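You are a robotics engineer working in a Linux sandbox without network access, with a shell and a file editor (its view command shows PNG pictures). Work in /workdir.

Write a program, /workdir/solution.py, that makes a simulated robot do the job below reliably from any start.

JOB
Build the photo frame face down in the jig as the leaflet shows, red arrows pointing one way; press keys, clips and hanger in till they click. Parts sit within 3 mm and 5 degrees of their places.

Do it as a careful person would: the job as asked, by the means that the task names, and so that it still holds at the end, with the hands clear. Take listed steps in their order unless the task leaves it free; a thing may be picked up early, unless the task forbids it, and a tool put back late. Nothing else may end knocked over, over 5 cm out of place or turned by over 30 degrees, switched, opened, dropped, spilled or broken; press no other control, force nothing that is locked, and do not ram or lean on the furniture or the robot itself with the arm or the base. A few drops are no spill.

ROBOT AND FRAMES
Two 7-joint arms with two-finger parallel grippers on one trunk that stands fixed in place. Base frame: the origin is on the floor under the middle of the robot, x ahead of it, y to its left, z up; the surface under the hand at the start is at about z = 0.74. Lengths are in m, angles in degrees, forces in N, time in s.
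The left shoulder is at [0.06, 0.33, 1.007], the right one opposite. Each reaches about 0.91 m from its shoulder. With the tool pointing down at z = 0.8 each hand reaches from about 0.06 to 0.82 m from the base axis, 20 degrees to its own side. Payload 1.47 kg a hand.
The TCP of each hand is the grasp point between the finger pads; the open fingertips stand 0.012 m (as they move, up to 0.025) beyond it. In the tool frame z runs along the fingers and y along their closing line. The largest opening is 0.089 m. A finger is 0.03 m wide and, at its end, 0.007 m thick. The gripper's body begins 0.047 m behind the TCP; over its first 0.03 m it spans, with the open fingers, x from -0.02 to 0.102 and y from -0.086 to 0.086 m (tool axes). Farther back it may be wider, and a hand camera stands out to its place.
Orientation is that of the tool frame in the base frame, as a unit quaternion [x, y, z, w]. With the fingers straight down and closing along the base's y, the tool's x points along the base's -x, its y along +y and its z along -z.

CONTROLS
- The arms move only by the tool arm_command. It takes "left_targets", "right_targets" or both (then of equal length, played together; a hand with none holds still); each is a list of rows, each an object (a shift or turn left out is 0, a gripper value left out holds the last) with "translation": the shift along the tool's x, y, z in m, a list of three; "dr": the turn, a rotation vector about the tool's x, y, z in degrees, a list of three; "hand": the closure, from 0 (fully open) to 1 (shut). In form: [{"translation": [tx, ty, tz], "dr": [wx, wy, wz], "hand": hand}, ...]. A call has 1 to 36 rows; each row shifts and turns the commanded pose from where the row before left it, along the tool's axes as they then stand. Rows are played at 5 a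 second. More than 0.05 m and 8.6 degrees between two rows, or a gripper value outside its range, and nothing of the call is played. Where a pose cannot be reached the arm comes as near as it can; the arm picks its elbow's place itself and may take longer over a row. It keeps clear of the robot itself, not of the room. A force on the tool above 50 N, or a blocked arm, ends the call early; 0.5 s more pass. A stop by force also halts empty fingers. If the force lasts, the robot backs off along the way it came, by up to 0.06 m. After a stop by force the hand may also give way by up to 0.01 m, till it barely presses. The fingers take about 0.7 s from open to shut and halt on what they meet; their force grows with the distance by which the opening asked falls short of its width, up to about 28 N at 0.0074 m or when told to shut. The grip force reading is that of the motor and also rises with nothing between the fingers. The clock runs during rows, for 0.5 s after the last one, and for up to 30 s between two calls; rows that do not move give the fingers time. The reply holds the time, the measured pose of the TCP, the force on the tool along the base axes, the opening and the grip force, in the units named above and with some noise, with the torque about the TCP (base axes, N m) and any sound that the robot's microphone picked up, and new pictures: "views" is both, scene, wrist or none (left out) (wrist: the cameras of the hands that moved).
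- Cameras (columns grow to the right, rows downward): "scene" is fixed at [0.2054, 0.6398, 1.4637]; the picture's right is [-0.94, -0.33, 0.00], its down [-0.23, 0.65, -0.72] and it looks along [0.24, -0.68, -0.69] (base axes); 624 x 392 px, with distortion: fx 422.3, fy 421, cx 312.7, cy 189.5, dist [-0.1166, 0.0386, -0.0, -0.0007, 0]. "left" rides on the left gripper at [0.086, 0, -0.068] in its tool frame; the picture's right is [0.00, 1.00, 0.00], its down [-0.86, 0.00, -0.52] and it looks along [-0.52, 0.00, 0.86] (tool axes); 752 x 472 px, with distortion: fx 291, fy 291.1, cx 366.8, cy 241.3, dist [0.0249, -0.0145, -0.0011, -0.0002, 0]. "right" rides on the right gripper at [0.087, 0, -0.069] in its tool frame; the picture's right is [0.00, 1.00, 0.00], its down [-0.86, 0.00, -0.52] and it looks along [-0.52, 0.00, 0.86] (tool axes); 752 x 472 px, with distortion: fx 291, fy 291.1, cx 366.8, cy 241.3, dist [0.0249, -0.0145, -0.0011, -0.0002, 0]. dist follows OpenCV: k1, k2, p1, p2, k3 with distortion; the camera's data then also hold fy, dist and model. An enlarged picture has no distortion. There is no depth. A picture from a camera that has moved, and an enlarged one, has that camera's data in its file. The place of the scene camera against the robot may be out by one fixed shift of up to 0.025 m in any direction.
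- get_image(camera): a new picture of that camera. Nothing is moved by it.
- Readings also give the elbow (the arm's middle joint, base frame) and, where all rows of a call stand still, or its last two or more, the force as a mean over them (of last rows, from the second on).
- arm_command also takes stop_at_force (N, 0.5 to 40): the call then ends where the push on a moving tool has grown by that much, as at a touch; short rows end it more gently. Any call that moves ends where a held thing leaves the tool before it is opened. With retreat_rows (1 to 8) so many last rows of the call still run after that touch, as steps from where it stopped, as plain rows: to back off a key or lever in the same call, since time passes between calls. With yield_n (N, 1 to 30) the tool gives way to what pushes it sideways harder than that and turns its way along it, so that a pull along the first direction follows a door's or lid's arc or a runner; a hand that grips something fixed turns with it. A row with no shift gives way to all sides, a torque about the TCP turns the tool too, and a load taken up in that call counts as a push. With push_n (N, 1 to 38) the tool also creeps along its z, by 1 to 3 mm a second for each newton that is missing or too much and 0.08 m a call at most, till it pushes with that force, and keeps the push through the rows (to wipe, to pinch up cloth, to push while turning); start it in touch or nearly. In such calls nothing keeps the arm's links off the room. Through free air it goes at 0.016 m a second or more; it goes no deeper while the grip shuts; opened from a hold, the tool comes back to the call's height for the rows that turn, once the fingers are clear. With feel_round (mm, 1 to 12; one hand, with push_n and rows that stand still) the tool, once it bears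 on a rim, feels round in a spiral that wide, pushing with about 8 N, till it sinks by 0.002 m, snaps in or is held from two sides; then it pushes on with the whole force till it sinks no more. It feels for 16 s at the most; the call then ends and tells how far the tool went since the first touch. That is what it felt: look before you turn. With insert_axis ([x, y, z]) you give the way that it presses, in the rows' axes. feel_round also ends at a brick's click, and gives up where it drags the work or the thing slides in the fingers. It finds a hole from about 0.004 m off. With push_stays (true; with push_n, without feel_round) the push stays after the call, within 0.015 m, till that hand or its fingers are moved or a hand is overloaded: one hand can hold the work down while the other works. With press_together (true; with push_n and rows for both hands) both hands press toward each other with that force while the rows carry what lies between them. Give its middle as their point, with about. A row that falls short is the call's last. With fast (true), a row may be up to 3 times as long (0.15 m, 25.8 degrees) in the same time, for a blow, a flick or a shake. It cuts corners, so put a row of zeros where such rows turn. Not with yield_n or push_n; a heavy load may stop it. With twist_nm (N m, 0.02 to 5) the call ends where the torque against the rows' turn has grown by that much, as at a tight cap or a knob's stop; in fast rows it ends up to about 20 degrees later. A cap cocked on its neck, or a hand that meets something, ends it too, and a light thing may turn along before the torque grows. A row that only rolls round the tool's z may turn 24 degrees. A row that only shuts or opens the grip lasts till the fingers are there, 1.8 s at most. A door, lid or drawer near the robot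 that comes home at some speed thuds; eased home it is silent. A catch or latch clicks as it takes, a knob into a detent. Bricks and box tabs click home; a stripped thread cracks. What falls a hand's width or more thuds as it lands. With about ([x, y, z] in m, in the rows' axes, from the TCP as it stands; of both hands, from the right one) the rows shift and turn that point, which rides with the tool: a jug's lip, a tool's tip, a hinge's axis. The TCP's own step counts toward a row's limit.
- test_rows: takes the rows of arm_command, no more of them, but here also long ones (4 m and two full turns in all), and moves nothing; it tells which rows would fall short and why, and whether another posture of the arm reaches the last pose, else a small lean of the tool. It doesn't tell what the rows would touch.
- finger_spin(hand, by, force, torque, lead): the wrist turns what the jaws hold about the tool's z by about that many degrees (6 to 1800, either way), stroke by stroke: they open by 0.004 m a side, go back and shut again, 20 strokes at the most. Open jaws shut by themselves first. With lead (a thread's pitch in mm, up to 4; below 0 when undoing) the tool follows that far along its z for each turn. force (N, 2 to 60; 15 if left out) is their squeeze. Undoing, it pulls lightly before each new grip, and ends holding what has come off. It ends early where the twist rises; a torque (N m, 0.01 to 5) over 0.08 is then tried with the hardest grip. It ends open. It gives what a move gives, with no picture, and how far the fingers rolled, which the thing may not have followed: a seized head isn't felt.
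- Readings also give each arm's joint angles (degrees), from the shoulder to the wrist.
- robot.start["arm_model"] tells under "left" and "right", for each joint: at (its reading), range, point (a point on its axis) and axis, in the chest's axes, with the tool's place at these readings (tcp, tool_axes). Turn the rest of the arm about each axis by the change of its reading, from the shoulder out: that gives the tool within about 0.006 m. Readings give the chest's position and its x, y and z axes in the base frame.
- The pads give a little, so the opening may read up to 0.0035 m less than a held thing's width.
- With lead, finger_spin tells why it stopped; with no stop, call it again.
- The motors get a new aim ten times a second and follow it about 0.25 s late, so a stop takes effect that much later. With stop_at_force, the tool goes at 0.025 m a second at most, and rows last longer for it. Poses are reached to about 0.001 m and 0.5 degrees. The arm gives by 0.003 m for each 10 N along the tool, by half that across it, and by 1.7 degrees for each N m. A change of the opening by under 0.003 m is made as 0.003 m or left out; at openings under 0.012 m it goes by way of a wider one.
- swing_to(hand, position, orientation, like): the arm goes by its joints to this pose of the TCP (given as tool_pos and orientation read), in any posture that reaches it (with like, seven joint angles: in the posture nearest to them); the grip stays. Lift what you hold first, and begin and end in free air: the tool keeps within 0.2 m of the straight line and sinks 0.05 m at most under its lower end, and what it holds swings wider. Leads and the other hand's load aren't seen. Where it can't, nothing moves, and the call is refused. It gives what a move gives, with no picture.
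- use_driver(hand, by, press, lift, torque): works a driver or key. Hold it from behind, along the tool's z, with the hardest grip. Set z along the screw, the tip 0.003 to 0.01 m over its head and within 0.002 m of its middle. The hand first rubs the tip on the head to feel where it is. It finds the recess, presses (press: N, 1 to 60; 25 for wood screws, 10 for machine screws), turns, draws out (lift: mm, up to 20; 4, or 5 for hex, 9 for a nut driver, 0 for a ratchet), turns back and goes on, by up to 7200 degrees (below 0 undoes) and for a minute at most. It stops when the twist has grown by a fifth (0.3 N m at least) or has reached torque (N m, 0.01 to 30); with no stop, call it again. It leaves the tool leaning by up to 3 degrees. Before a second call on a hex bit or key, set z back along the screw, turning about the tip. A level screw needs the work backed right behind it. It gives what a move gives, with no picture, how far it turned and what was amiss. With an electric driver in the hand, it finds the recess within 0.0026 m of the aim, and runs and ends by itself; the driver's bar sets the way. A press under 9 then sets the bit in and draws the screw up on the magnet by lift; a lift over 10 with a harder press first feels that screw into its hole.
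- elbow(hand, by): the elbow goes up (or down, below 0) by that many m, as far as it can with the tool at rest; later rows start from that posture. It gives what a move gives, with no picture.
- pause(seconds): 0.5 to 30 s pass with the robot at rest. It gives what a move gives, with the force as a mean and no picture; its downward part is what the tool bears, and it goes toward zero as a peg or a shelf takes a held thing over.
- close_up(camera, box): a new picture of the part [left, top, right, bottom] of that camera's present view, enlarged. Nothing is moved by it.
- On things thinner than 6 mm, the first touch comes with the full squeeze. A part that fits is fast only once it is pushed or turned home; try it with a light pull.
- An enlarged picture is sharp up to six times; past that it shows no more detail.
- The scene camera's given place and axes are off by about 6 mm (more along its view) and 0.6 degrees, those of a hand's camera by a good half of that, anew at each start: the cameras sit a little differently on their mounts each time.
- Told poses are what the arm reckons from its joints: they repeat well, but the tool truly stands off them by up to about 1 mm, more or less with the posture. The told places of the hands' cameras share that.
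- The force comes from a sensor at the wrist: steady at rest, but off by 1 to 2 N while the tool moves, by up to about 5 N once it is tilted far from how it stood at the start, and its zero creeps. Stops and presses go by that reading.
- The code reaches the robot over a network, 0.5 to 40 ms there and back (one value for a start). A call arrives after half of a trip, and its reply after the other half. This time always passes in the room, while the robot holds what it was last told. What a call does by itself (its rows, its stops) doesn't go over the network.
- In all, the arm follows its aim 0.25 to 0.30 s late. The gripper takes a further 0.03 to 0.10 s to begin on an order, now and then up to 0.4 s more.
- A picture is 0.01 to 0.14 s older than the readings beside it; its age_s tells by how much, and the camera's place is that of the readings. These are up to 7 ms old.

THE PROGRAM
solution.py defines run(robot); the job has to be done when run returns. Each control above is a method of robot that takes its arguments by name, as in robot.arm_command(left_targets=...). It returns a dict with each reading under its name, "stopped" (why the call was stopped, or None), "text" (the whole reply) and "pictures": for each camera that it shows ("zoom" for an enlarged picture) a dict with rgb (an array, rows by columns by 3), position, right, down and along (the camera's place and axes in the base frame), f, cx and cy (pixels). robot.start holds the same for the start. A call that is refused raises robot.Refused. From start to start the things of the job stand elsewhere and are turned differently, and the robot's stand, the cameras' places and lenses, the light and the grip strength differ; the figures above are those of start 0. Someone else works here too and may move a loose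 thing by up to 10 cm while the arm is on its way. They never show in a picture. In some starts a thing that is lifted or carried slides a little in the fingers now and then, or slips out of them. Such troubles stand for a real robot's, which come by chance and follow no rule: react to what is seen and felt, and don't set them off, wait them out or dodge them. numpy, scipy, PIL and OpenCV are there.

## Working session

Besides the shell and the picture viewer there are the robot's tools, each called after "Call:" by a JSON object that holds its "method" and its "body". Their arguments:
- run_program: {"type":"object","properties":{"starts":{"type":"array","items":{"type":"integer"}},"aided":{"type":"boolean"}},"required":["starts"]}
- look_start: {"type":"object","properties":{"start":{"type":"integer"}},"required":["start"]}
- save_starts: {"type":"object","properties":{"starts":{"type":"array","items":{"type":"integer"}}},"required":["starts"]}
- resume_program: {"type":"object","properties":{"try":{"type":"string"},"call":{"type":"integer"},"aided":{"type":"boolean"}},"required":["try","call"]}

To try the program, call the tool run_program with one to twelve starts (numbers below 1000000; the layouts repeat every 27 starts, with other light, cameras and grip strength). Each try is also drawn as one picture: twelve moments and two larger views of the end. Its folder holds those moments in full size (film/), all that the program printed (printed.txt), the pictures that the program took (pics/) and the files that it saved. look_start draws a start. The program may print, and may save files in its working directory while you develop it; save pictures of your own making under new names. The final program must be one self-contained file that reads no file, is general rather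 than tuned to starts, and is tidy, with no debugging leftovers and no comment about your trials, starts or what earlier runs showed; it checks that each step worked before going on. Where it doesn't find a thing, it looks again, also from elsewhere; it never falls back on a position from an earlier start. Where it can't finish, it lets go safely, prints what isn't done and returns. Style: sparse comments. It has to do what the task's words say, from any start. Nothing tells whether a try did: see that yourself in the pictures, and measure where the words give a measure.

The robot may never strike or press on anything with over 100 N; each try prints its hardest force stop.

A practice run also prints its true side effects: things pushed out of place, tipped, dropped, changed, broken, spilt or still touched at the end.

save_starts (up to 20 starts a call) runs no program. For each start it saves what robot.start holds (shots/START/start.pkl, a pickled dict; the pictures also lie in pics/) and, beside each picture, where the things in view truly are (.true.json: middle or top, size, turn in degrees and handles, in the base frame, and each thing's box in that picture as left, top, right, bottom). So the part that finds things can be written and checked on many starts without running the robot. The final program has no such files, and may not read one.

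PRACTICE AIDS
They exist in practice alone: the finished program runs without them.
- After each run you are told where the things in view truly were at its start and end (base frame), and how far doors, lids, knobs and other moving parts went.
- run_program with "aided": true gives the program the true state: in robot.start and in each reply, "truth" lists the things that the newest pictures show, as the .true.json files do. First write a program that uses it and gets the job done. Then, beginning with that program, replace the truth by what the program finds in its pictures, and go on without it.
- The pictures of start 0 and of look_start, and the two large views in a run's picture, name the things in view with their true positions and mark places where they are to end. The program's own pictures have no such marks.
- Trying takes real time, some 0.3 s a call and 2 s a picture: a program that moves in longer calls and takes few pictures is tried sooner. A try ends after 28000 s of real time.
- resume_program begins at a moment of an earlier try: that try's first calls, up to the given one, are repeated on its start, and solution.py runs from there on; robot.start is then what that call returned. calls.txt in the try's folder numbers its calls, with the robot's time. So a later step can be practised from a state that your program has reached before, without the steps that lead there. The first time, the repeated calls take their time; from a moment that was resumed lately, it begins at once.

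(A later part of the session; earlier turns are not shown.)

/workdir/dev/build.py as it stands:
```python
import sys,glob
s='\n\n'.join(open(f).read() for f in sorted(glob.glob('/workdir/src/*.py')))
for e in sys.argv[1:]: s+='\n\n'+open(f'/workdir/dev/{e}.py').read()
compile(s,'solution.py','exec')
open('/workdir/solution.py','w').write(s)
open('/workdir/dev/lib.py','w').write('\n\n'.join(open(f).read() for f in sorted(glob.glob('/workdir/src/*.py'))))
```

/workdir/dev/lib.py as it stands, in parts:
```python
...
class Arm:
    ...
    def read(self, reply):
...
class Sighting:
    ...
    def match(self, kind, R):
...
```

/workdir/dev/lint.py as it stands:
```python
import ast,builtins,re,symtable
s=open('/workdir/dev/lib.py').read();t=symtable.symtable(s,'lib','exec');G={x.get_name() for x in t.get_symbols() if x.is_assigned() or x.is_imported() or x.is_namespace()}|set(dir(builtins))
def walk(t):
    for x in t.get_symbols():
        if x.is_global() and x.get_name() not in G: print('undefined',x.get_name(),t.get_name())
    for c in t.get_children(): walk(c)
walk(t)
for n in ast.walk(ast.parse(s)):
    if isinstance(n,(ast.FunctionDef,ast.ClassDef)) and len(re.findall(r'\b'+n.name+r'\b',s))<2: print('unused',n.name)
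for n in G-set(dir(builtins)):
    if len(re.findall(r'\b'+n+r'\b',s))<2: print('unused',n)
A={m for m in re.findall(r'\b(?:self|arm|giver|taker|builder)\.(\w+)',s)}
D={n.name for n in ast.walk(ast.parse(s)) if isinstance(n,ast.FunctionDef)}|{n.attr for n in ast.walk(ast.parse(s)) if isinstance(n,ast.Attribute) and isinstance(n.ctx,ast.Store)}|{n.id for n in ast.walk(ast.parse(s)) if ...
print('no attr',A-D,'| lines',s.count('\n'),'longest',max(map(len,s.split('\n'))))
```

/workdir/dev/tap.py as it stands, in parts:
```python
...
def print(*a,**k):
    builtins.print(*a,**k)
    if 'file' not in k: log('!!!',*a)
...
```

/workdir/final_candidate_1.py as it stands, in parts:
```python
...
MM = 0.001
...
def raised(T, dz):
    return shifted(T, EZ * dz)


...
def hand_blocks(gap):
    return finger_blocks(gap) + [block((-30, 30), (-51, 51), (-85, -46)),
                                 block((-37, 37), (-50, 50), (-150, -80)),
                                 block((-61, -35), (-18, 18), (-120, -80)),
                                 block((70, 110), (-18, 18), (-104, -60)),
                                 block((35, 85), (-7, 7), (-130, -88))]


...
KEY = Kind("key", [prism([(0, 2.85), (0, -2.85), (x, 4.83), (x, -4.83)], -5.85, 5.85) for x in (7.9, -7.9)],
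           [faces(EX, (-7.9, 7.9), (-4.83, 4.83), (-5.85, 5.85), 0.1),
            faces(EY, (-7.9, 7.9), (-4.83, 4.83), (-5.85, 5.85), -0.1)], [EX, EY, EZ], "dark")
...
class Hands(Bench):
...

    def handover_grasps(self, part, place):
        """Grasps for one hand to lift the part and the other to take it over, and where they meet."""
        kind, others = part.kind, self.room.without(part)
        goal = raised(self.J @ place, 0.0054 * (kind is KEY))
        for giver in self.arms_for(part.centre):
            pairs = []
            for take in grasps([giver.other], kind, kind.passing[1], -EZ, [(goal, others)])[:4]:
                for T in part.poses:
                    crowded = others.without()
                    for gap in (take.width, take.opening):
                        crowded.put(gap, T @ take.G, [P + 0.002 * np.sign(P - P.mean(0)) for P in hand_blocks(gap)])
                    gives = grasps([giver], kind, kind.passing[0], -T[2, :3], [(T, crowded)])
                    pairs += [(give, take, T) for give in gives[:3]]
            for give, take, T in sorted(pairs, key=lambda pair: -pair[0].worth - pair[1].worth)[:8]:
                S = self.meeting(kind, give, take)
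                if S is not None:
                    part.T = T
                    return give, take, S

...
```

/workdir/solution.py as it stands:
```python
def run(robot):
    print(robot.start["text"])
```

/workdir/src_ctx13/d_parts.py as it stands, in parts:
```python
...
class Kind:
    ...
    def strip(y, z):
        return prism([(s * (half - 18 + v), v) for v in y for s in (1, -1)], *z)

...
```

View /tmp/k321.png

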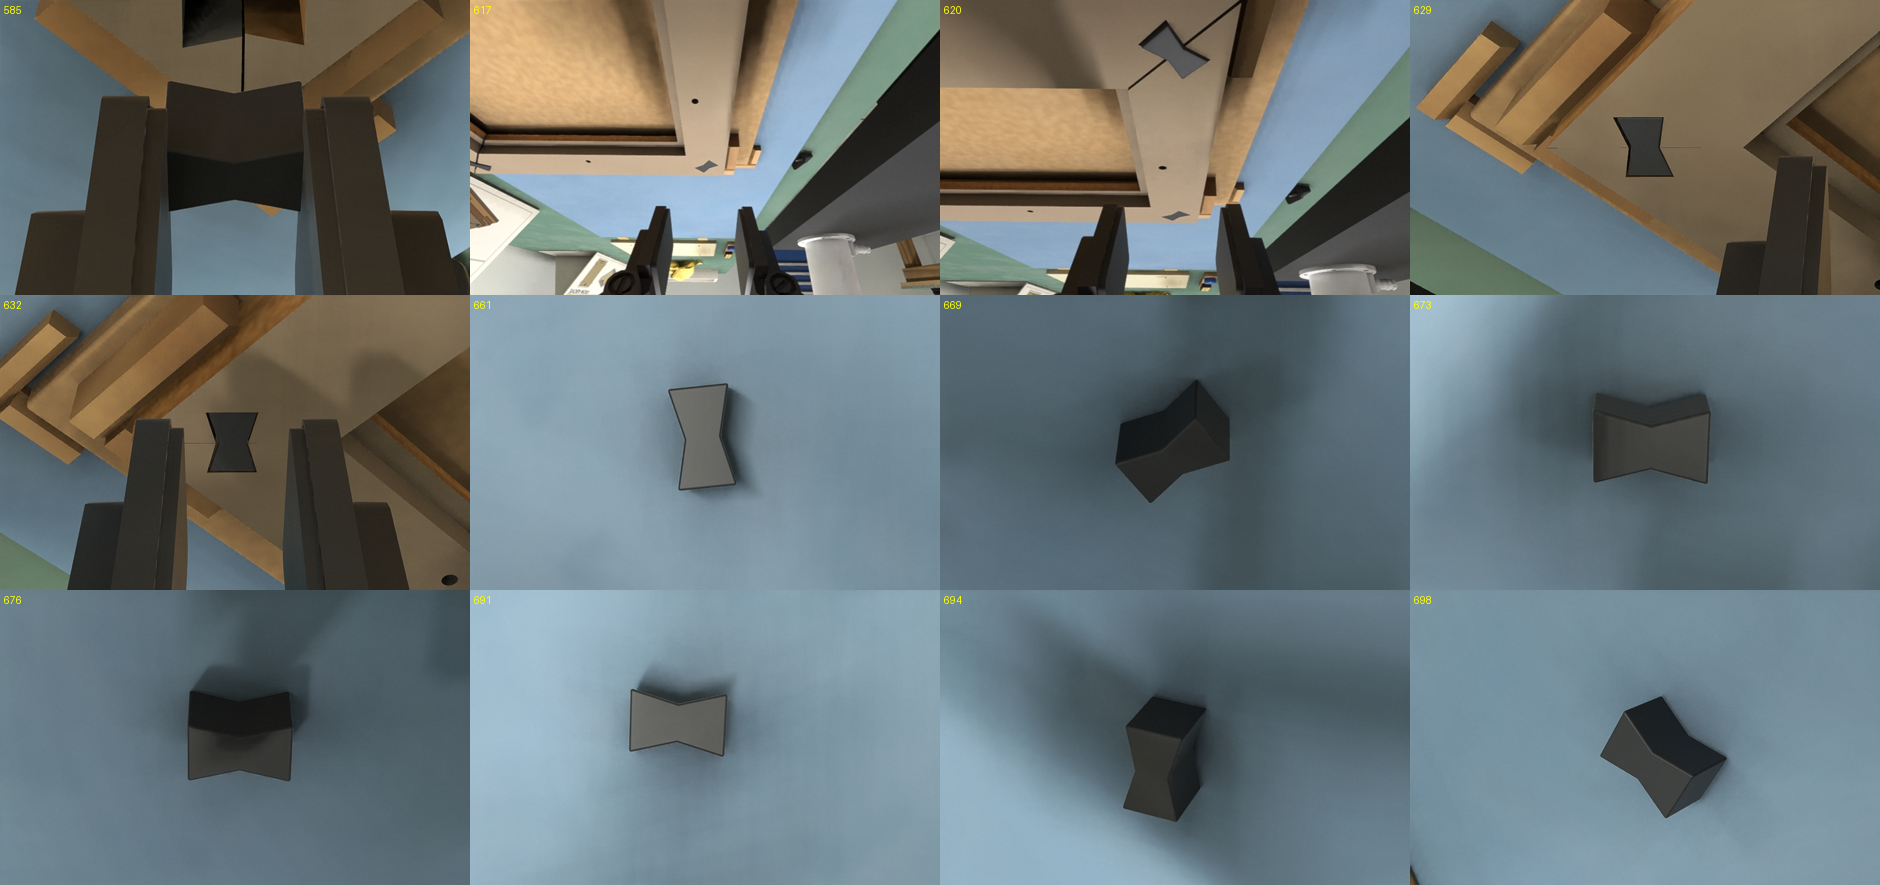

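Call:
{"method": "resume_program", "body": {"try": "055_start321", "call": 632}}

```text
start 321: the program ran to its end; ended at 1089 s after 0 calls; force stops 1, the hardest at 65 N; side effects: photo key is still touched; picture: runs/059_start321/film.png
truly, at the start (base frame, m): short frame rail middle [0.455, 0.105, 0.759], turned 0.0 degrees; long frame rail middle [0.503, 0.013, 0.759], turned -170.0 degrees; short frame rail middle [0.522, 0.184, 0.759], turned -176.0 degrees; long frame rail middle [0.585, 0.272, 0.759], turned 175.0 degrees; small glass pane middle [0.53, -0.347, 0.775], turned 0.0 degrees; mounted photo middle [0.4, -0.347, 0.775], turned 0.0 degrees; photo back middle [0.47, -0.502, 0.776], turned -90.0 degrees; bow tie key middle [0.25, 0.014, 0.745], turned -102.0 degrees; back clip middle [0.241, -0.484, 0.745], turned 88.0 degrees; bow tie key middle [0.337, 0.227, 0.755], turned 178.0 degrees; back clip middle [0.256, -0.023, 0.745], turned -19.0 degrees; bow tie key middle [0.295, 0.014, 0.755], turned 97.0 degrees; back clip middle [0.308, -0.555, 0.754], turned 91.0 degrees; bow tie key middle [0.349, 0.191, 0.755], turned -40.0 degrees; back clip middle [0.285, -0.46, 0.754], turned 60.0 degrees; toothed brass hanger middle [0.582, -0.473, 0.754], turned -69.0 degrees
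truly, at the end (base frame, m): short frame rail middle [0.535, -0.132, 0.768], turned -90.0 degrees; long frame rail middle [0.446, -0.196, 0.768], turned -180.0 degrees; short frame rail middle [0.356, -0.132, 0.768], turned 90.0 degrees; long frame rail middle [0.446, -0.068, 0.768], turned 0.0 degrees; mounted photo middle [0.4, -0.347, 0.775], turned 0.0 degrees; photo back middle [0.47, -0.502, 0.776], turned -90.0 degrees; bow tie key middle [0.374, 0.044, 0.755], turned 168.0 degrees; back clip middle [0.241, -0.484, 0.745], turned 88.0 degrees; back clip middle [0.256, -0.023, 0.745], turned -19.0 degrees; back clip middle [0.308, -0.555, 0.754], turned 91.0 degrees; back clip middle [0.285, -0.46, 0.754], turned 60.0 degrees; joining jig middle [0.445, -0.132, 0.76], turned -90.0 degrees; photo frame job board middle [0.43, -0.132, 0.757], turned -90.0 degrees; keepsake button middle [0.283, 0.388, 0.75], turned -90.0 degrees; leaflet middle [0.731, -0.071, 0.873], turned -88.0 degrees; peg holder middle [0.283, 0.448, 0.744], turned -90.0 degrees
time: 1089.4
left_tool_pos: [0.3673, 0.047, 0.7849]
left_orientation: [0.909, -0.416, 0.009, 0.007]
left_wrist_force: [-1.0, 0.6, 3.7]
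left_mean force: [0.02, 1.02, 1.3]
left_wrist_torque: [0.0, 0.05, -0.01]
left_finger_gap: 0.0
left_grasp_force: 22.7
left_joint angles: [37.7, 9.1, 4.7, 140.9, -0.6, 28.7, -6.3]
left_elbow: [0.1351, 0.2671, 1.288]
right_tool_pos: [0.3004, -0.5008, 1.0194]
right_orientation: [0.867, 0.498, 0.0, -0.002]
right_wrist_force: [0.9, 0.2, 0.0]
right_mean force: [0.52, 0.08, -0.01]
right_wrist_torque: [-0.03, 0.11, -0.03]
right_finger_gap: 0.036
right_grasp_force: 0.1
right_joint angles: [3.2, -42.7, -28.8, 139.5, -19.2, 80.2, -75.1]
right_elbow: [-0.103, -0.3649, 1.2529]
left joints allow a turn about the tool's z of: [210.0, -190.0]
chest position: [-0.0, -0.0, 1.007]
chest axes: [[1.0, 0.0, 0.0], [0.0, 1.0, 0.0], [0.0, 0.0, 1.0]]
stops so far: 1, the hardest at 65 N
stopped in row 4 (left hand): the force on the tool passed its limit at 65 N (the readings are from after the stop); the commanded pose is now the measured one
```

```bash
cd /workdir && cp final_candidate_1.py solution.py; grep -H -B3 -A2 "passed its limit" runs/0[345]*/log.txt | cut -c1-230 | head -120; echo; grep -c "" /dev/null; grep -h -B4 "did not close" runs/04[6-9]*/log.txt runs/05*/log.txt | cut -c1-190 | head -150
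```

```text
runs/032_start208/log.txt- fit202 clip [v153 v154] 0.84 [-0.34  1.86  0.84] [-0.06 -0.86  0.33] 
runs/032_start208/log.txt- # 1096 r  [3.5] [ 515.1 -320.7  781.5] [0.3, 0.1, 0.1] 0.0319 
runs/032_start208/log.txt- shut 0.0112 [0.1 1.2 4.1]
runs/032_start208/log.txt: # 1098 r  [15] [ 514.9 -318.3  786.5] [0.0, 0.0, 3.7] 0.0 stopped in row 6 (right hand): the force on the tool passed its limit at 51 N (the readings are from after the stop)
runs/032_start208/log.txt- # 1099 r  [] [ 514.7 -317.1  806.5] [0.1, 0.0, -0.3] 0.0 stopped in row 3 (right hand): the held thing left the tool
runs/032_start208/log.txt-!!! Looking again: the clip slipped out.
--
runs/035_start212/log.txt-!!! 1 [1.8 0.7 5.4] [1.3 0.8 4.6] [ 3.1  7.5 -1.2] 0.0051 None
runs/035_start212/log.txt-# 7 r  [10] [ 321.6 -374.7  794.2] [-0.3, -2.0, -0.6] 0.0051 stopped in row 13 (right hand): the force on the tool changed by as much as was asked
runs/035_start212/log.txt-!!! 15 [0.5 0.  7.7] [0.5 0.  7.7] [-0.3 -2.  -0.6] 0.0051 stopped in row 13 (right hand): the force on the tool change
runs/035_start212/log.txt:# 8 r  [] [ 322.1 -373.6  795.4] [1.2, 0.4, -0.3] 0.0051 stopped in row 5 (right hand): the force on the tool passed its limit at 50 N (the readings are from after the stop)
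runs/035_start212/log.txt-!!! 25 [1.  1.1 8.9] [1.  1.1 8.9] [ 1.2  0.4 -0.3] 0.0051 stopped in row 5 (right hand): the force on the tool passed 
runs/035_start212/log.txt-# 9 r  [10] [ 322.  -374.5  803.8] [1.2, 0.2, -0.3] 0.0048 
--
runs/053_start315/log.txt- fit192 clip [v127 v128] 0.94 [-0.61 -0.39  0.02] [ 0.38  0.89 -0.11] 
runs/053_start315/log.txt- # 948 r  [3.5] [ 383.6 -155.2  782.2] [0.0, 0.0, -0.5] 0.0228 
runs/053_start315/log.txt- shut 0.01 [1.6 0.9 2. ]
runs/053_start315/log.txt: # 952 r  [12] [ 383.9 -155.7  784. ] [0.7, 0.7, 2.1] 0.002 stopped in row 5 (right hand): the force on the tool passed its limit at 50 N (the readings are from after the stop)
runs/053_start315/log.txt- # 955 r  [12] [ 382.4 -156.7  793.2] [0.2, 0.1, -0.5] 0.002 
runs/053_start315/log.txt-!!! Looking again: the clip was stuck.

0
 fit212 clip [v148 v149] 0.74 [ 0.26  1.28 -0.63] [ 0.49  0.36 -0.12] 
 fit213 clip [v148 v149] 0.74 [-1.    1.27 -0.56] [ 0.47  0.38 -0.13] 
 # 1036 r  [3.5] [ 445.7 -485.3  776. ] [0.6, -0.8, -0.1] 0.0099 
 shut 0.0 [ 0.3 -0.6 -0.2]
!!! Looking again: the fingers did not close on the clip.
--
 # 1008 r  [3.5] [ 265.9 -436.9  788. ] [1.7, 0.3, -0.6] 0.0136 
 # 1009 r  [] [ 265.9 -436.9  788. ] [1.9, 0.3, -0.5] 0.0136 right hand out of reach, approached as far as the arm can: row 1 (row 1: the arm would meet the robot's body; short by 0.01 m and
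 # 1010 r  [] [ 265.9 -436.9  788. ] [1.6, 0.1, -0.5] 0.0136 right hand out of reach, approached as far as the arm can: row 1 (row 1: the arm would meet the robot's body; short by 0.01 m and
 shut 0.0 [ 1.8  0.  -0.6]
!!! Looking again: the fingers did not close on the hanger.
--
> pick #416 <key [-192.  408.   -3.] up [0. 0. 1.] > <G left w15.8 1.51 z[ 0.  0. -1.] in[13.    0.   25.14]>
 fit95 key [v73 v74] 0.97 [ 0.03 -0.1   0.88] [-0.24 -1.42  0.18] 
 # 426 l  [3.5] [340.7 323.3 770.5] [0.6, -0.5, 0.6] 0.0209 
 shut 0.0 [ 0.4 -0.3  0.4]
!!! Looking again: the fingers did not close on the key.
--
 fit102 key [v120 v121] 0.92 [1.02 0.75 0.61] [-2.   -0.38  0.01] 
 fit103 key [v120 v121] 0.92 [-0.26  0.74  0.61] [-2.   -0.38  0.01] 
 # 718 l  [3.5] [401.3  64.6 783.6] [0.2, -0.6, -0.2] 0.0156 
 shut 0.0 [0.1 0.5 4.7]
!!! Looking again: the fingers did not close on the key.
--
 fit157 key [v155 v156] 0.91 [0.45 0.6  0.07] [-0.83 -0.04 -0.18] 
 fit158 key [v155 v156] 0.91 [-0.83  0.61  0.07] [-0.83 -0.05 -0.19] 
 # 976 l  [3.5] [371.6  62.8 783.4] [0.2, -0.6, 0.1] 0.0208 
 shut 0.0 [-0.3  0.2  4. ]
!!! Looking again: the fingers did not close on the key.
--
> pick #559 <key [-47. 141.   5.] up [-0.    0.01 -1.  ] > <G left w9.7 0.80 z[0. 0. 1.] in[ 5.    0.   27.97]>
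 fit104 key [v99 v100] 0.95 [-0.06 -0.47  0.23] [-1.99 -0.83 -0.27] 
 # 567 l  [3.5] [398.1 113.  783.2] [-0.1, 0.0, -0.4] 0.015 
 shut 0.0 [-1.   0.3  1.2]
!!! Looking again: the fingers did not close on the key.
--
> pick #679 <key [-45. 140.   5.] up [0.01 1.   0.05] > <G left w15.8 0.71 z[ 0.   -1.   -0.05] in[-18.     0.    21.06]>
 fit127 key [v116 v117] 0.99 [-0.14 -1.1   0.37] [-2.   -0.3  -0.15] 
 # 692 l  [3.5] [399.8  88.9 776.7] [-0.1, 0.2, -0.5] 0.0206 
 shut 0.0 [ 0.3  0.5 -0.5]
!!! Looking again: the fingers did not close on the key.
--
> pick #831 <key [-45. 139.   5.] up [-0.01 -0.02 -1.  ] > <G left w15.8 1.53 z[0.   0.02 1.  ] in[ 4.    0.   26.26]>
 fit159 key [v135 v136] 1.00 [-0.44  0.18  1.4 ] [ 0.58 -0.2   0.01] 
 # 844 l  [3.5] [403.3 105.7 782.4] [0.3, 0.0, -0.6] 0.0206 
 shut 0.0 [-0.3  0.2  5.2]
!!! Looking again: the fingers did not close on the key.
--
> pick #926 <clip [ 140. -124.    4.] up [-0.96 -0.08 -0.27] > <G right w19.5 0.39 z[0.96 0.22 0.17] in[11.81 -3.88 25.79]>
 fit174 clip [v128 v129] 0.96 [-0.29  0.24 -0.15] [ 0.06 -0.68 -0.07] 
 # 938 r  [3.5] [ 769.2 -118.7  777.3] [-0.5, 0.0, 1.5] 0.0256 
 shut 0.0 [-0.4  0.   1.7]
!!! Looking again: the fingers did not close on the clip.
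--
> pick #1014 <clip [-103. -367.    5.] up [-0.96 -0.08 -0.28] > <G right w3.4 0.68 z[0.99 0.   0.11] in[17.23  0.   21.24]>
 fit181 clip [v150 v151] 0.94 [-0.06  0.59 -0.41] [-0.24 -0.79 -0.26] 
 # 1024 r  [3.5] [ 302.9 -388.3  778.4] [1.0, 0.3, 0.9] 0.0079 
 shut 0.0 [0.9 0.3 0.6]
!!! Looking again: the fingers did not close on the clip.
--
 fit16 long rail [v154 v155] 0.77 [0.42 0.84 0.49] [-0.02 -0.67 -0.02] 
 fit17 long rail [v154 v155] 0.76 [-0.67  0.84  0.12] [-0.05 -0.39 -0.01] 
 # 579 l  [3.5] [492.2 426.4 779.5] [0.6, -0.2, -0.4] 0.0357 
 shut 0.0133 [-0.2  2.1 13.3]
!!! Looking again: the fingers did not close on the long rail.
--
 fit24 long rail [v163 v164] 0.64 [ 0.25 -0.03 -0.45] [-0.17 -0.5   0.17] 
 fit25 long rail [v163 v164] 0.65 [-0.05  0.01 -0.37] [-0.12 -0.26  0.08] 
 # 616 l  [3.5] [497.  432.  780.1] [0.6, -0.7, -0.2] 0.0357 
 shut 0.0065 [-1.2  8.8  5.3]
!!! Looking again: the fingers did not close on the long rail.
--
 fit32 long rail [v170 v171] 0.85 [-0.41 -0.08  1.65] [ 0.69 -0.13  0.05] 
 fit33 long rail [v170 v171] 0.86 [ 1.4  -0.04  1.66] [ 0.69  1.37 -0.2 ] 
 # 644 l  [3.5] [499.5 423.5 781.5] [0.7, -0.4, -0.2] 0.0353 
 shut 0.0068 [-1.4  9.3  8.9]
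!!! Looking again: the fingers did not close on the long rail.
--
 fit40 long rail [v183 v184] 0.87 [-1.11  0.42  1.63] [ 0.18 -1.57  0.26] 
 fit41 long rail [v183 v184] 0.85 [-0.43  0.45  1.61] [ 0.46 -1.24  0.2 ] 
 # 704 l  [3.5] [498.2 423.6 781.7] [0.4, -0.3, 0.0] 0.0357 
 shut 0.0084 [-1.2  9.8  9. ]
!!! Looking again: the fingers did not close on the long rail.
--
> pick #731 <long rail [  8. 444.  11.] up [-0.   -0.55  0.84] > <G left w30.0 1.63 z[ 0.  0. -1.] in[ 0.   -3.   38.67]>
 fit42 long rail [v192 v193] 0.57 [-0.28 -1.61  0.02] [ 0.11  0.3  -0.21] 
 # 741 l  [3.5] [502.2 429.7 782.4] [1.1, 1.3, 1.2] 0.0357 
 shut 0.0077 [-0.3 11.4  5.1]
!!! Looking again: the fingers did not close on the long rail.
--
> pick #784 <long rail [  7. 440.  12.] up [-0.   -0.56  0.83] > <G left w30.0 1.47 z[-0.17  0.   -0.98] in[ 2.82  3.   40.93]>
 fit50 long rail [v204 v205] 0.54 [-0.37 -0.41 -0.02] [ 0.01 -0.32 -0.  ] 
 # 796 l  [3.5] [503.7 428.2 784.9] [1.1, 0.9, 0.5] 0.036 
 shut 0.0 [0.3 7.2 5.3]
!!! Looking again: the fingers did not close on the long rail.
--
 fit64 long rail [v215 v216] 0.86 [-1.25  0.47  1.63] [ 0.31 -1.67  0.22] 
 fit65 long rail [v215 v216] 0.85 [-0.72  0.48  1.61] [ 0.44 -1.25  0.13] 
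 # 841 l  [3.5] [500.8 413.5 782.7] [1.0, -0.4, 0.4] 0.0357 
 shut 0.0093 [-1.4  8.9  9.3]
!!! Looking again: the fingers did not close on the long rail.
--
 fit72 long rail [v226 v227] 0.82 [0.37 0.25 1.64] [ 0.83  0.98 -0.08] 
 fit73 long rail [v226 v227] 0.82 [1.3  0.25 1.65] [ 0.48  1.61 -0.19] 
 # 887 l  [3.5] [506.5 415.  782.4] [1.1, -0.2, 0.2] 0.0357 
 shut 0.0031 [0.  9.5 7.8]
!!! Looking again: the fingers did not close on the long rail.
--
 fit85 key [v67 v68] 0.71 [ 0.   -0.13 -1.6 ] [-0.05  0.06 -0.32] 
 fit86 key [v67 v68] 0.89 [-0.45  1.12 -0.17] [ 0.61 -1.1  -0.24] 
 # 378 l  [3.5] [447.4 248.7 779.2] [-0.4, 0.4, -0.6] 0.0149 
 shut 0.0 [-0.4  0.3 -0.5]
!!! Looking again: the fingers did not close on the key.
--
> pick #983 <clip [ -86. -330.    4.] up [-0.96 -0.07 -0.28] > <G right w3.4 0.64 z[0.96 0.   0.28] in[18.12  0.   21.53]>
 fit188 clip [v136 v137] 0.95 [-0.27 -0.42 -0.35] [-0.74 -0.34 -0.02] 
 # 996 r  [3.5] [ 411.2 -383.   775.7] [0.0, -0.2, -0.7] 0.01 
 shut 0.0 [ 0.   0.1 -0.5]
!!! Looking again: the fingers did not close on the clip.
--
> pick #315 <short rail [-105.  175.   11.] up [ 0.   -0.05  1.  ] > <G left w30.0 0.44 z[ 0.64  0.   -0.77] in[-10.45   3.    46.36]>
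 fit19 short rail [v72 v73] 1.00 [ 0.4  -0.2  -1.55] [ 1.64 -1.45  0.04] 
 # 324 l  [3.5] [527.5 209.8 791.5] [-0.6, -0.7, -0.3] 0.036 
 shut 0.0 [-0.6 -0.6 -0.3]
!!! Looking again: the fingers did not close on the short rail.
--
> pick #1161 <clip [ 139. -123.    4.] up [-0.96 -0.09 -0.28] > <G right w21.9 0.10 z[0.97 0.19 0.14] in[ 9.72 -6.07 25.74]>
 fit204 clip [v163 v164] 0.95 [ 0.18  0.13 -0.01] [-0.17 -0.43 -0.05] 
 # 1173 r  [3.5] [ 776.2 -119.4  775.9] [0.5, -0.6, 0.5] 0.0273 
 shut 0.0 [ 0.2 -0.9  5.9]
!!! Looking again: the fingers did not close on the clip.
--
 fit239 clip [v187 v188] 0.88 [ 0.43  0.84 -0.96] [-0.18  1.44  0.73] 
 fit240 clip [v187 v188] 0.88 [-0.85  0.79 -0.87] [-0.13  1.27  0.68] 
 # 1349 r  [3.5] [ 512.9 -316.8  781.1] [0.7, 0.0, 1.3] 0.0301 stopped in row 12 (right hand): the force on the tool changed by as much as was asked
 shut 0.0 [1.3 0.2 4.1]
!!! Looking again: the fingers did not close on the clip.
--
 fit120 key [v94 v95] 0.94 [-0.58  1.48 -0.21] [-0.14 -0.12  0.47] 
 # 601 r  [] [ 481.2 -181.4  926.2] [0.7, -0.5, 0.3] 0.0208 heard: thud|stopped in row 1 (left hand): the held thing left the tool
 # 606 r  [3.5] [ 481.6 -157.8  926.1] [0.6, -0.7, 0.4] 0.0208 
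 shut 0.0 [ 0.6 -0.5  0.4]
!!! Looking again: the fingers did not close on the key.
```

```bash
cd /workdir && sed -n 1040,1200p final_candidate_1.py; grep -n "def fingertip" -A8 final_candidate_1.py; grep -n "def finger_blocks" -A14 final_candidate_1.py
```

```text
    return kind


def sheet_kind(name, thickness, arrow=None, holes=(), shade=None):
    edges = [oblong((-76, 76), (-51, 51))] + [arc(1.85, hole) for hole in holes]
    if arrow is not None:
        edges.append([(arrow + 8, 0), (arrow - 8, 8), (arrow - 8, -8)])
    kind = Kind(name, [block((-76, 76), (-51, 51), (0, thickness))], twins=[EZ] if arrow is None else [],
                shade=shade, edges=[level(e, thickness) for e in edges])
    kind.arrow = arrow
    return kind


def landmarks(segments):
    """Holes count threefold, as no other edge can be taken for theirs."""
    holes = segments[norm(segments[:, 0] - segments[:, 1]) < 0.0012]
    return Wire(np.vstack([segments, holes, holes]))


LONG_RAIL, SHORT_RAIL = rail_kind("long rail", 107), rail_kind("short rail", 82)
GLASS, PHOTO = sheet_kind("glass", 2, shade="clear"), sheet_kind("photo", 2, 55)
BACK = sheet_kind("back", 3.5, 23, [(50.5, 18), (50.5, -18)])
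KEY = Kind("key", [prism([(0, 2.85), (0, -2.85), (x, 4.83), (x, -4.83)], -5.85, 5.85) for x in (7.9, -7.9)],
           [faces(EX, (-7.9, 7.9), (-4.83, 4.83), (-5.85, 5.85), 0.1),
            faces(EY, (-7.9, 7.9), (-4.83, 4.83), (-5.85, 5.85), -0.1)], [EX, EY, EZ], "dark")
KEY.grips[1].patch = KEY.grips[1].patch[np.abs(KEY.grips[1].patch[:, 0]) > 0.0075]
CLIP = Kind("clip", [prism(np.vstack([arc(np.array([5.35, 4.6]), (0, -1.4), (180, 360), 9),
                                      arc(np.array([4.15, 3.6]), (0, 16.6), (0, 180), 9)]), 0, 2),
                     rounded((-2.47, 2.47), (-4.9, 8.95), (1.5, 9.9), 0.5), pin(1.7, 7)],
            [faces(EX, (-2.47, 2.47), (-4.5, 8.5), (2.5, 9.5), 0.1), faces(EY, (-2, 2), (-4.9, 8.95), (2.5, 9.5)),
             faces(EY, (-0.3, 0.3), (-1.7, 1.7), (-6, -0.5), 0.1), faces(EX, (-1.7, 1.7), (-0.3, 0.3), (-6, -0.5)),
             faces(EY, (-1.5, 1.5), (-6, 20.2), (0, 2)), faces(EX, (-5.3, 5.3), (-2, 2), (0, 2), -0.3)], shade="dark")
HANGER = Kind("hanger", [block((-23, 23), (-4.5, 4.5), (0, 0.8)), rounded((-12, 12), (-4, 4), (0.3, 6.9), 0.6),
                         pin(1.6, 3, 18), pin(1.6, 3, -18)],
              [faces(EY, (-11.5, 11.5), (-4, 4), (1.2, 6.4), 0.2), faces(EX, (-12, 12), (-3.5, 3.5), (1.2, 6.4)),
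               faces(EX, (-23, 23), (-4.5, 4.5), (0, 0.8)), faces(EY, (-23, 23), (-4.5, 4.5), (0, 0.8))], [EZ], "brass")
RAILS, SHEETS, SMALL = (LONG_RAIL, SHORT_RAIL), (GLASS, PHOTO, BACK), (KEY, CLIP, HANGER)

# Places in the jig's frame (on the mat under its middle, x along its arrow), in the leaflet's order.
RAIL_PLACES = [(LONG_RAIL, at(0, -64, 10, 180)), (LONG_RAIL, at(0, 64, 10, 0)),
               (SHORT_RAIL, at(89, 0, 10, -90)), (SHORT_RAIL, at(-89, 0, 10, 90))]
KEY_PLACES = [(KEY, at(92 * i, 67 * j, 24, -45 * i * j)) for i in (1, -1) for j in (-1, 1)]
SHEET_PLACES = [(GLASS, at(z=22)), (PHOTO, at(z=24)), (BACK, at(z=26))]
CLIP_PLACES = [(CLIP, T @ at(0, -3, 20, 180)) for _, T in RAIL_PLACES]
HANGER_PLACES = [(HANGER, at(50.5, 0, 29.5, 90))]
FRAME_EDGES = landmarks(np.vstack([apply(T, kind.model.segments) for kind, T in RAIL_PLACES]))
BACK_MARKS = landmarks(apply(SHEET_PLACES[2][1], BACK.model.segments[4:]))

JIG_BLOCKS = (quarters(block((107.35, 117.4), (50.3, 92.4), (10, 22)))
              + quarters(block((75.3, 107.4), (82.35, 92.4), (10, 22))))
JIG_EDGES = Wire(np.vstack(quarters(np.array([
    [[110.4, 50.3, 22], [110.4, 82, 22]], [[117.4, 50.3, 22], [117.4, 92.4, 22]],
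    [[107.35, 50.3, 19], [107.35, 82, 19]], [[110.4, 50.3, 22], [117.4, 50.3, 22]],
    [[75.3, 85.4, 22], [107, 85.4, 22]], [[75.3, 92.4, 22], [117.4, 92.4, 22]],
    [[75.3, 82.35, 19], [107, 82.35, 19]], [[75.3, 85.4, 22], [75.3, 92.4, 22]]]) * MM)))
MAT, MAT_THICKNESS = ((-180, 150), (-430, 430)), 8.5
JIG_PLATE = (-132, 132), (-97, 97)
HOLDERS = [((-164, -116), (-319, -135.5)), ((-152, -128), (-410, -350))]
RESTS = {GLASS: at(85, -215, 25, 90), PHOTO: at(-45, -215, 25, 90), BACK: at(25, -370, 25, 0)}
GROUND = [block((-700, 900), (-1500, 1500), (-200, -MAT_THICKNESS)), block(*MAT, (-50, 0))]
BARS = [apply(T, block((25 * s, 34.5 * s), (-21.5, 21.5), (-27, 0))) for T in RESTS.values() for s in (1, -1)]
STOPS = quarters(block((132, 143), (70, 108), (-20, 10))) + quarters(block((105, 143), (97, 108), (-20, 10)))
FIXTURES = [block(*plate, (-20, 10)) for plate in [JIG_PLATE] + HOLDERS] + JIG_BLOCKS + STOPS + BARS
STORES = {kind: np.array([x, y, 5]) * MM for kind, (x, y) in {
    LONG_RAIL: (0, 270), SHORT_RAIL: (0, 270), KEY: (-100, 250), GLASS: (85, -215), PHOTO: (-45, -215),
    BACK: (25, -370), CLIP: (-110, -230), HANGER: (-110, -350)}.items()}


# ---------------------------------------------------------------- ways to hold a part

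SPARE = 0.0055


class Grasp:
    """The tool's pose G in the part's frame, with the width between the pads."""

    def __init__(self, G, width, worth, arm=None):
        self.G, self.width, self.worth, self.arm = G, width, worth, arm
        self.opening = width + SPARE


def pad_places(kind, grip, R):
    """Places of the TCP, with the tool's axes R, at which the pads bear on the grip; and their worth."""
    patch, body = (grip.patch - grip.centre) @ R, (kind.skin - grip.centre) @ R
    proud = body[np.abs(body[:, 1]) > grip.width / 2 + 0.00035]
    reach = np.abs(patch[:, 0]).max() + HALF_FINGER
    step, in_sight, standoff = (0.001, -0.006, 0.001) if kind in SMALL else (0.005, 0, 0.0022)
    places, worths = [np.zeros((0, 3))], [np.zeros(0)]
    for x in np.arange(-(reach // step), reach // step + 1) * step:
        inside = HALF_FINGER - np.abs(patch[:, 0] - x)
        if inside.max() < 0.002:
            continue
        under = patch[inside > 0, 2]
        stop = proud[np.abs(proud[:, 0] - x) < HALF_FINGER + 0.0018, 2].min(initial=1) - standoff
        tips = np.arange(min(stop, under.max() + 0.004), under.min() + 0.002, -0.0006)
        depth = np.minimum(inside, tips[:, None] - patch[:, 2])
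        held = ramp(depth, 0, 0.002) + 1e-9
        weight = held / held.sum(1, keepdims=True)
        spread = np.sqrt(np.abs(weight @ norm(patch) ** 2 - norm(weight @ patch) ** 2))
        worths.append(grip.worth + 1.5 * ramp(depth.max(1), 0.001, 0.005) + 0.4 * held.mean(1)
                      + 0.5 * ramp(spread, 0, 0.006) - 8 * abs(x - in_sight))
        places.append(grip.centre + (x * EX + np.outer(tips - fingertip(grip.width), EZ)) @ R.T)
    order = np.argsort(-np.concatenate(worths), kind="stable")
    return np.vstack(places)[order], np.concatenate(worths)[order]


def best_grasp(kind, grip, R, scenes, margin):
    """The best grasp with the tool's axes R that keeps clear in all scenes: (part's pose, obstacles)."""
    places, worths = pad_places(kind, grip, R)
    wide, thick = 0.015 + margin, (grip.width + SPARE) / 2 + 0.006 + margin
    soles = np.array([[x, side * y, fingertip(grip.width)] for x in np.linspace(-wide, wide, 7)
                      for y in np.linspace(grip.width / 2, thick, 3) for side in (1, -1)]) @ R.T
    refused = np.full((1, 3), np.inf)
    for i in range(0, np.sum(worths > 0.7), 100):
        points = (places[i:i + 100, None] + soles).reshape(-1, 3)
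        free = np.all([boxes.distance(apply(T, points), 0.002) > 0.0009 for T, boxes in scenes], 0)
        for k in i + np.flatnonzero(free.reshape(-1, len(soles)).all(1)):
            if norm(refused - places[k]).min() > 0.002 and worths[k] > 0.7:
                grasp = Grasp(pose(R, places[k]), grip.width, worths[k])
                if all(hand_room(boxes, T @ grasp.G, gap) > 0.0005
                       for T, boxes in scenes for gap in (grasp.opening, grip.width)):
                    return grasp
                refused = np.vstack([refused, places[k]])
                if len(refused) > 30:
                    return None
    return None


def grasps(arms, kind, grips, down, scenes, margin=0.0015):
    """Grasps from about the direction down (part's frame) that an arm can take in all scenes, best first."""
    found, ideal = [], 0
    for lean in sorted(range(-40, 41, 10), key=abs):
        if found and max(g.worth for g in found) > ideal - 0.012 * abs(lean) - 0.25:
            break
        for grip, flip in itertools.product(grips, (1, -1)):
            if abs(grip.axis @ down) > 0.72:
                continue
            R = axes(flip * grip.axis, down - grip.axis * (grip.axis @ down)) @ turn(EY, lean)
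            slope = min(-(T[:3, :3] @ R)[2, 2] for T, _ in scenes)
            grasp = best_grasp(kind, grip, R, scenes, margin) if slope > 0.64 else None
            if grasp is None:
                continue
            tools = [T @ grasp.G for T, _ in scenes]
            for arm in [a for a in arms if a.reluctance(tools[0]) < np.inf]:
                postures = [arm.posture_for([T, backed(T, 0.06), raised(T, 0.06)]) for T in tools]
                if all(q is not None and arm.links_clear(q) for q in postures):
                    strain = sum(map(arm.strain, postures))
                    cost = 0.012 * abs(lean) + 1 - slope + 0.5 * strain + arm.reluctance(tools[0])
                    found.append(Grasp(grasp.G, grip.width, grasp.worth - cost, arm))
                    ideal = max(ideal, grasp.worth)
    return sorted(found, key=lambda g: -g.worth)


def rough_grips(kind, T):
    """Level grips on the whole part, whatever faces they meet."""
    points = np.vstack([kind.solid.points, kind.skin[::len(kind.skin) // 150]])
    grips = [Grip(turn(EZ, yaw)[:, 0] @ T[:3, :3], points) for yaw in range(0, 180, 15)]
    for grip, before, after in zip(grips, np.roll(grips, 1), np.roll(grips, -1)):
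        grip.worth = -15 * grip.width - 60 * abs(before.width - after.width)
    return [grip for grip in grips if grip.width < 0.05]

392:def fingertip(gap):
393-    """How far the fingertips stand beyond the TCP; the fingers swing on 55 mm links."""
394-    return np.sqrt(0.055 ** 2 - (gap / 2 - 0.009) ** 2) - 0.0302
395-
396-
397-def closure(gap):
398-    return float(np.clip(1 - gap / OPEN, 0, 1))
399-
400-
401:def finger_blocks(gap):
402-    g, t = gap / 2 / MM, fingertip(gap) / MM
403-    one = [block((-16, 16), (g, g + 7), (t - 41, t)),
404-           block((-8, 8), (g, g + 14), (t - 48, t - 11)),
405-           block((-14, 14), (g + 3, g + 19), (t - 75, t - 38)),
406-           block((-8, 8), (g + 5, g + 27), (t - 68, t - 48)),
407-           block((-8, 8), (g + 5, g + 36), (t - 72, t - 55)),
408-           block((-7, 7), (15, min(86, g + 51)), (-85, max(t - 63 - g / 2, -56)))]
409-    return [P * [1, side, 1] for P in one for side in (1, -1)]
410-
411-
412-def hand_blocks(gap):
413-    return finger_blocks(gap) + [block((-30, 30), (-51, 51), (-85, -46)),
414-                                 block((-37, 37), (-50, 50), (-150, -80)),
415-                                 block((-61, -35), (-18, 18), (-120, -80)),
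```

```bash
cd /workdir && python3 - <<'E'
import glob,re,numpy as np
num=lambda s:[float(x) for x in re.findall(r'-?\d+\.?\d*',s)]
rows=[]
for f in sorted(glob.glob('runs/0[345]*/log.txt')):
    if int(f.split('/')[1][:3])<38: continue
    L=open(f).read().split('\n')
    for i,l in enumerate(L):
        m=re.match(r'\s*> pick #(\d+) <key \[(.*?)\] up \[(.*?)\].*<G (\w+) w([\d.]+) \S+ z\[(.*?)\] in\[(.*?)\]',l)
        if not m: continue
        p,up,z,inn=num(m[2]),num(m[3]),num(m[6]),num(m[7])
        if up[2]>-0.9: continue
        nxt=L[i+1:i+22]
        j=next((k for k,x in enumerate(nxt) if x.strip().startswith('shut')),None)
        if j is None: continue
        t=[x for x in nxt[:j] if '[3.5]' in x]
        if not t: continue
        pos=num(re.findall(r'\[(.*?)\]',t[-1])[1])
        fits=[x for x in nxt[:j] if 'fit' in x]
        dz=num(re.findall(r'\[(.*?)\]',fits[-1])[1])[2] if fits else 0
        out=next((x.strip()[:70] for x in nxt[j:] if x.startswith('!!!') or 'put_small' in x),'')
        rows.append((f.split('/')[1],m[1],m[4][0],float(m[5]),z[2],inn[2],p[2],dz,pos[2],pos[2]-inn[2]*z[2],nxt[j].strip()[:32],out))
for r in sorted(rows,key=lambda r:r[8]): print(*[f'{x:.2f}' if isinstance(x,float) else x for x in r])
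E
```

```text
049_start284 574 l 15.80 1.00 22.08 7.00 0.80 778.10 756.02 shut 0.016 [-0.1  0.6  0.4] 
048_start274 566 l 9.70 1.00 26.14 7.00 -0.48 779.70 753.56 shut 0.0101 [-1.   0.1  0.1] > put_small #603 right T[-92.  67.  24.]
048_start279 430 l 9.70 1.00 25.58 6.00 0.29 780.00 754.42 shut 0.01 [ 0.3  0.  -0.1] > put_small #463 right T[92. 67. 24.]
048_start271 528 l 9.70 1.00 25.55 6.00 0.26 780.10 754.55 shut 0.01 [ 0.  -0.4  0.4] > put_small #558 right T[-92. -67.  24.]
049_start286 708 l 15.80 1.00 25.69 7.00 0.79 780.10 754.41 shut 0.0161 [0.1 0.  0.6] > put_small #745 right T[92. 67. 24.]
052_start300 598 l 9.70 1.00 26.15 6.00 0.03 780.20 754.05 shut 0.0101 [ 0.3 -0.6 -0.4] > put_small #633 right T[-92.  67.  24.]
053_start316 833 l 9.70 1.00 26.14 6.00 -0.40 780.20 754.06 shut 0.0101 [ 0.5  0.1 -0.2] > put_small #867 right T[-92. -67.  24.]
038_start216 769 l 9.70 1.00 25.57 6.00 0.01 780.30 754.73 shut 0.0101 [-0.4  0.  -0.9] !!! Looking again: the key is not seen in the left hand.
052_start302 510 l 9.70 1.00 26.16 6.00 -0.25 780.50 754.34 shut 0.01 [-0.7  0.4 -0.4] > put_small #543 right T[-92.  67.  24.]
038_start231 891 l 9.70 1.00 26.18 6.00 -0.26 780.60 754.42 shut 0.0099 [-0.2 -0.6  0.6] > put_small #930 right T[-92.  67.  24.]
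048_start278 541 r 9.70 1.00 26.15 7.00 0.12 780.70 754.55 shut 0.01 [ 0.2 -0.2 -0.2] > put_small #579 left T[-92. -67.  24.]
049_start286 568 l 15.80 1.00 25.70 6.00 0.40 780.70 755.00 shut 0.0161 [0.1 0.4 0.3] > put_small #606 right T[92. 67. 24.]
038_start216 1085 l 9.70 1.00 26.17 6.00 -0.21 780.80 754.63 shut 0.0101 [-0.4  0.2 -0.1] > put_small #1121 right T[-92.  67.  24.]
052_start301 567 l 15.80 1.00 26.30 7.00 0.56 780.80 754.50 shut 0.0158 [-0.6 -0.1 -0.2] > put_small #605 right T[-92.  67.  24.]
038_start235 519 l 9.70 1.00 26.17 7.00 -0.14 780.90 754.73 shut 0.01 [ 0.3 -0.6  0.5] > put_small #555 right T[-92. -67.  24.]
038_start236 654 l 9.70 1.00 26.17 7.00 -0.20 780.90 754.73 shut 0.0099 [ 0.3  0.  -0.1] > put_small #693 right T[-92.  67.  24.]
048_start272 1100 l 9.70 1.00 26.17 6.00 -0.49 780.90 754.73 shut 0.01 [ 0.  -0.2 -0.2] > put_small #1139 right T[-92.  67.  24.]
049_start285 859 l 9.70 1.00 26.15 5.00 0.22 780.90 754.75 shut 0.0101 [ 0.   0.  -0.8] > put_small #897 right T[-92.  67.  24.]
052_start305 500 l 9.70 1.00 26.19 7.00 -0.24 780.90 754.71 shut 0.0099 [ 0.  -0.1  0.2] > put_small #535 right T[-92. -67.  24.]
048_start277 581 l 9.70 1.00 26.16 6.00 -0.16 781.00 754.84 shut 0.01 [-0.1  0.5  0.4] > put_small #619 right T[-92.  67.  24.]
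049_start284 798 l 9.70 1.00 26.19 7.00 -0.14 781.00 754.81 shut 0.01 [-0.7  0.5  0.4] > put_small #828 right T[-92.  67.  24.]
048_start272 842 l 9.70 1.00 26.16 6.00 -0.14 781.10 754.94 shut 0.01 [-0.1 -0.7 -0.1] !!! Looking again: left arm finds no way to [ 0.48 -0.05  0.92].
052_start294 576 l 9.70 1.00 26.17 6.00 0.16 781.10 754.93 shut 0.0101 [ 0.4 -0.2  0.1] > put_small #611 right T[-92.  67.  24.]
053_start306 543 l 9.70 1.00 26.13 5.00 0.49 781.10 754.97 shut 0.0101 [-0.1  0.1  0.4] !!! Looking again: the key slipped out.
052_start304 560 l 9.70 1.00 26.13 7.00 -0.12 781.20 755.07 shut 0.0101 [-0.3  0.  -0.3] > put_small #599 right T[-92.  67.  24.]
053_start315 595 l 15.80 1.00 26.28 9.00 -0.70 781.20 754.92 shut 0.016 [-0.6  0.4  0.3] > put_small #633 right T[-92.  67.  24.]
046_start267 562 l 15.80 1.00 26.29 6.00 0.38 781.40 755.11 shut 0.0161 [-0.1  0.8  0.4] > put_small #595 right T[-92.  67.  24.]
053_start312 760 l 9.70 1.00 26.17 6.00 -0.02 781.40 755.23 shut 0.0101 [0.4 0.1 0.4] > put_small #795 right T[-92.  67.  24.]
046_start250 572 l 9.70 1.00 26.15 7.00 0.48 781.50 755.35 shut 0.0099 [-0.5  0.6 -0.5] > put_small #611 right T[-92.  67.  24.]
049_start284 606 l 9.70 1.00 26.17 7.00 0.41 781.50 755.33 shut 0.01 [-0.1  0.6  0.2] > put_small #644 right T[-92. -67.  24.]
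049_start289 524 l 15.80 1.00 26.27 7.00 0.20 781.50 755.23 shut 0.016 [ 0.   0.3 -0.6] > put_small #565 right T[-92. -67.  24.]
052_start295 573 l 9.70 1.00 26.17 7.00 0.70 781.50 755.33 shut 0.0099 [ 0.7 -0.7  0. ] > put_small #611 right T[-92.  67.  24.]
053_start312 556 l 9.70 1.00 26.18 7.00 -0.31 781.50 755.32 shut 0.0101 [0.5 0.2 0.5] > put_small #592 right T[-92. -67.  24.]
053_start316 568 l 15.80 1.00 25.66 6.00 0.64 781.50 755.84 shut 0.0161 [ 0.3 -0.2  0.2] > put_small #602 right T[ 92. -67.  24.]
049_start288 556 l 9.70 1.00 26.15 7.00 0.01 781.60 755.45 shut 0.0099 [ 0.1  0.3 -0.6] > put_small #596 right T[-92.  67.  24.]
053_start311 582 l 9.70 1.00 26.16 7.00 0.94 781.60 755.44 shut 0.0099 [ 0.3 -0.3 -0.2] > put_small #619 right T[-92. -67.  24.]
038_start230 761 l 15.80 1.00 26.30 6.00 0.74 781.70 755.40 shut 0.016 [ 0.2  0.5 -0.1] > put_small #798 right T[-92.  67.  24.]
046_start263 593 l 15.80 1.00 26.29 7.00 0.29 781.70 755.41 shut 0.0159 [ 0.7 -0.1 -0.2] > put_small #629 right T[-92.  67.  24.]
048_start275 572 l 9.70 1.00 26.14 6.00 -0.08 781.70 755.56 shut 0.0099 [0.2 0.5 0.2] > put_small #608 right T[-92.  67.  24.]
053_start308 524 l 9.70 1.00 26.17 6.00 -0.12 781.70 755.53 shut 0.01 [-0.1 -0.1 -0.4] > put_small #558 right T[-92. -67.  24.]
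053_start311 737 l 9.70 1.00 26.16 6.00 0.37 781.70 755.54 shut 0.0099 [-0.1 -0.6 -0.6] > put_small #773 right T[-92.  67.  24.]
053_start316 465 l 15.80 1.00 25.66 6.00 1.01 781.70 756.04 shut 0.0161 [ 0.1 -0.2 -0.1] > put_small #501 right T[ 92. -67.  24.]
038_start230 587 l 15.80 1.00 26.29 6.00 0.73 781.80 755.51 shut 0.016 [ 0.  -0.1  0.3] > put_small #622 right T[-92. -67.  24.]
056_start321 577 l 15.80 1.00 26.28 6.00 0.57 781.90 755.62 shut 0.0161 [ 0.1  0.7 -0.3] !!! Looking again: the fingers did not close on the key.
038_start216 660 l 15.80 1.00 26.90 7.00 0.68 782.00 755.10 shut 0.016 [-0.2  0.3 -0.2] > put_small #698 right T[ 92. -67.  24.]
038_start220 556 l 9.70 1.00 26.14 6.00 0.51 782.00 755.86 shut 0.0099 [-0.5 -0.9 -0.2] > put_small #595 right T[-92.  67.  24.]
038_start231 555 l 15.80 1.00 26.34 7.00 0.04 782.20 755.86 shut 0.0161 [-0.4 -0.8  0.4] > put_small #591 right T[-92. -67.  24.]
049_start285 831 l 15.80 1.00 26.26 5.00 1.40 782.40 756.14 shut 0.0 [-0.3  0.2  5.2] !!! Looking again: the fingers did not close on the key.
038_start231 993 l 15.80 0.94 26.84 7.00 0.12 782.60 757.37 shut 0.0161 [ 0.2 -0.8  0.8] > put_small #1028 right T[-92.  67.  24.]
038_start231 788 l 15.80 1.00 26.89 6.00 0.43 782.70 755.81 shut 0.0 [0.  0.3 6.9] !!! Looking again: the fingers did not close on the key.
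049_start285 559 l 9.70 1.00 27.97 5.00 0.23 783.20 755.23 shut 0.0 [-1.   0.3  1.2] !!! Looking again: the fingers did not close on the key.
038_start231 1094 l 15.80 0.94 26.83 6.00 0.41 783.30 758.08 shut 0.0161 [-0.2 -0.8  0.9] > put_small #1135 right T[-92.  67.  24.]
048_start272 964 l 15.80 1.00 28.13 6.00 0.07 783.40 755.27 shut 0.0 [-0.3  0.2  4. ] !!! Looking again: the fingers did not close on the key.
048_start272 706 l 9.70 1.00 27.94 6.00 0.61 783.60 755.66 shut 0.0 [0.1 0.5 4.7] !!! Looking again: the fingers did not close on the key.
```

```bash
cd /workdir && cp -r src src_final1 && python3 - <<'E'
import glob
f=[f for f in glob.glob('src/*.py') if 'def handover_grasps' in open(f).read()][0]
s=open(f).read()
a="""        goal = raised(self.J @ place, 0.0054 * (kind is KEY))
        for giver in"""
b="""        goal = raised(self.J @ place, 0.0054 * (kind is KEY))
        # A key is so low that both hands grip it firmly only if their fingertips come close.
        berth = np.array([2, 2, 0.8 if kind is KEY else 2]) * MM
        for giver in"""
assert s.count(a)==1
s=s.replace(a,b)
a="[P + 0.002 * np.sign(P - P.mean(0)) for P in hand_blocks(gap)]"
assert s.count(a)==1
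s=s.replace(a,"[P + berth * np.sign(P - P.mean(0)) for P in hand_blocks(gap)]")
open(f,'w').write(s)
E
python3 dev/build.py && python3 dev/lint.py; diff final_candidate_1.py solution.py; python3 dev/build.py tap
```

```text
unused run
unused run
no attr set() | lines 2677 longest 120
2043a2044,2045
>         # A key is so low that both hands grip it firmly only if their fingertips come close.
>         berth = np.array([2, 2, 0.8 if kind is KEY else 2]) * MM
2050c2052
<                         crowded.put(gap, T @ take.G, [P + 0.002 * np.sign(P - P.mean(0)) for P in hand_blocks(gap)])
---
>                         crowded.put(gap, T @ take.G, [P + berth * np.sign(P - P.mean(0)) for P in hand_blocks(gap)])
```

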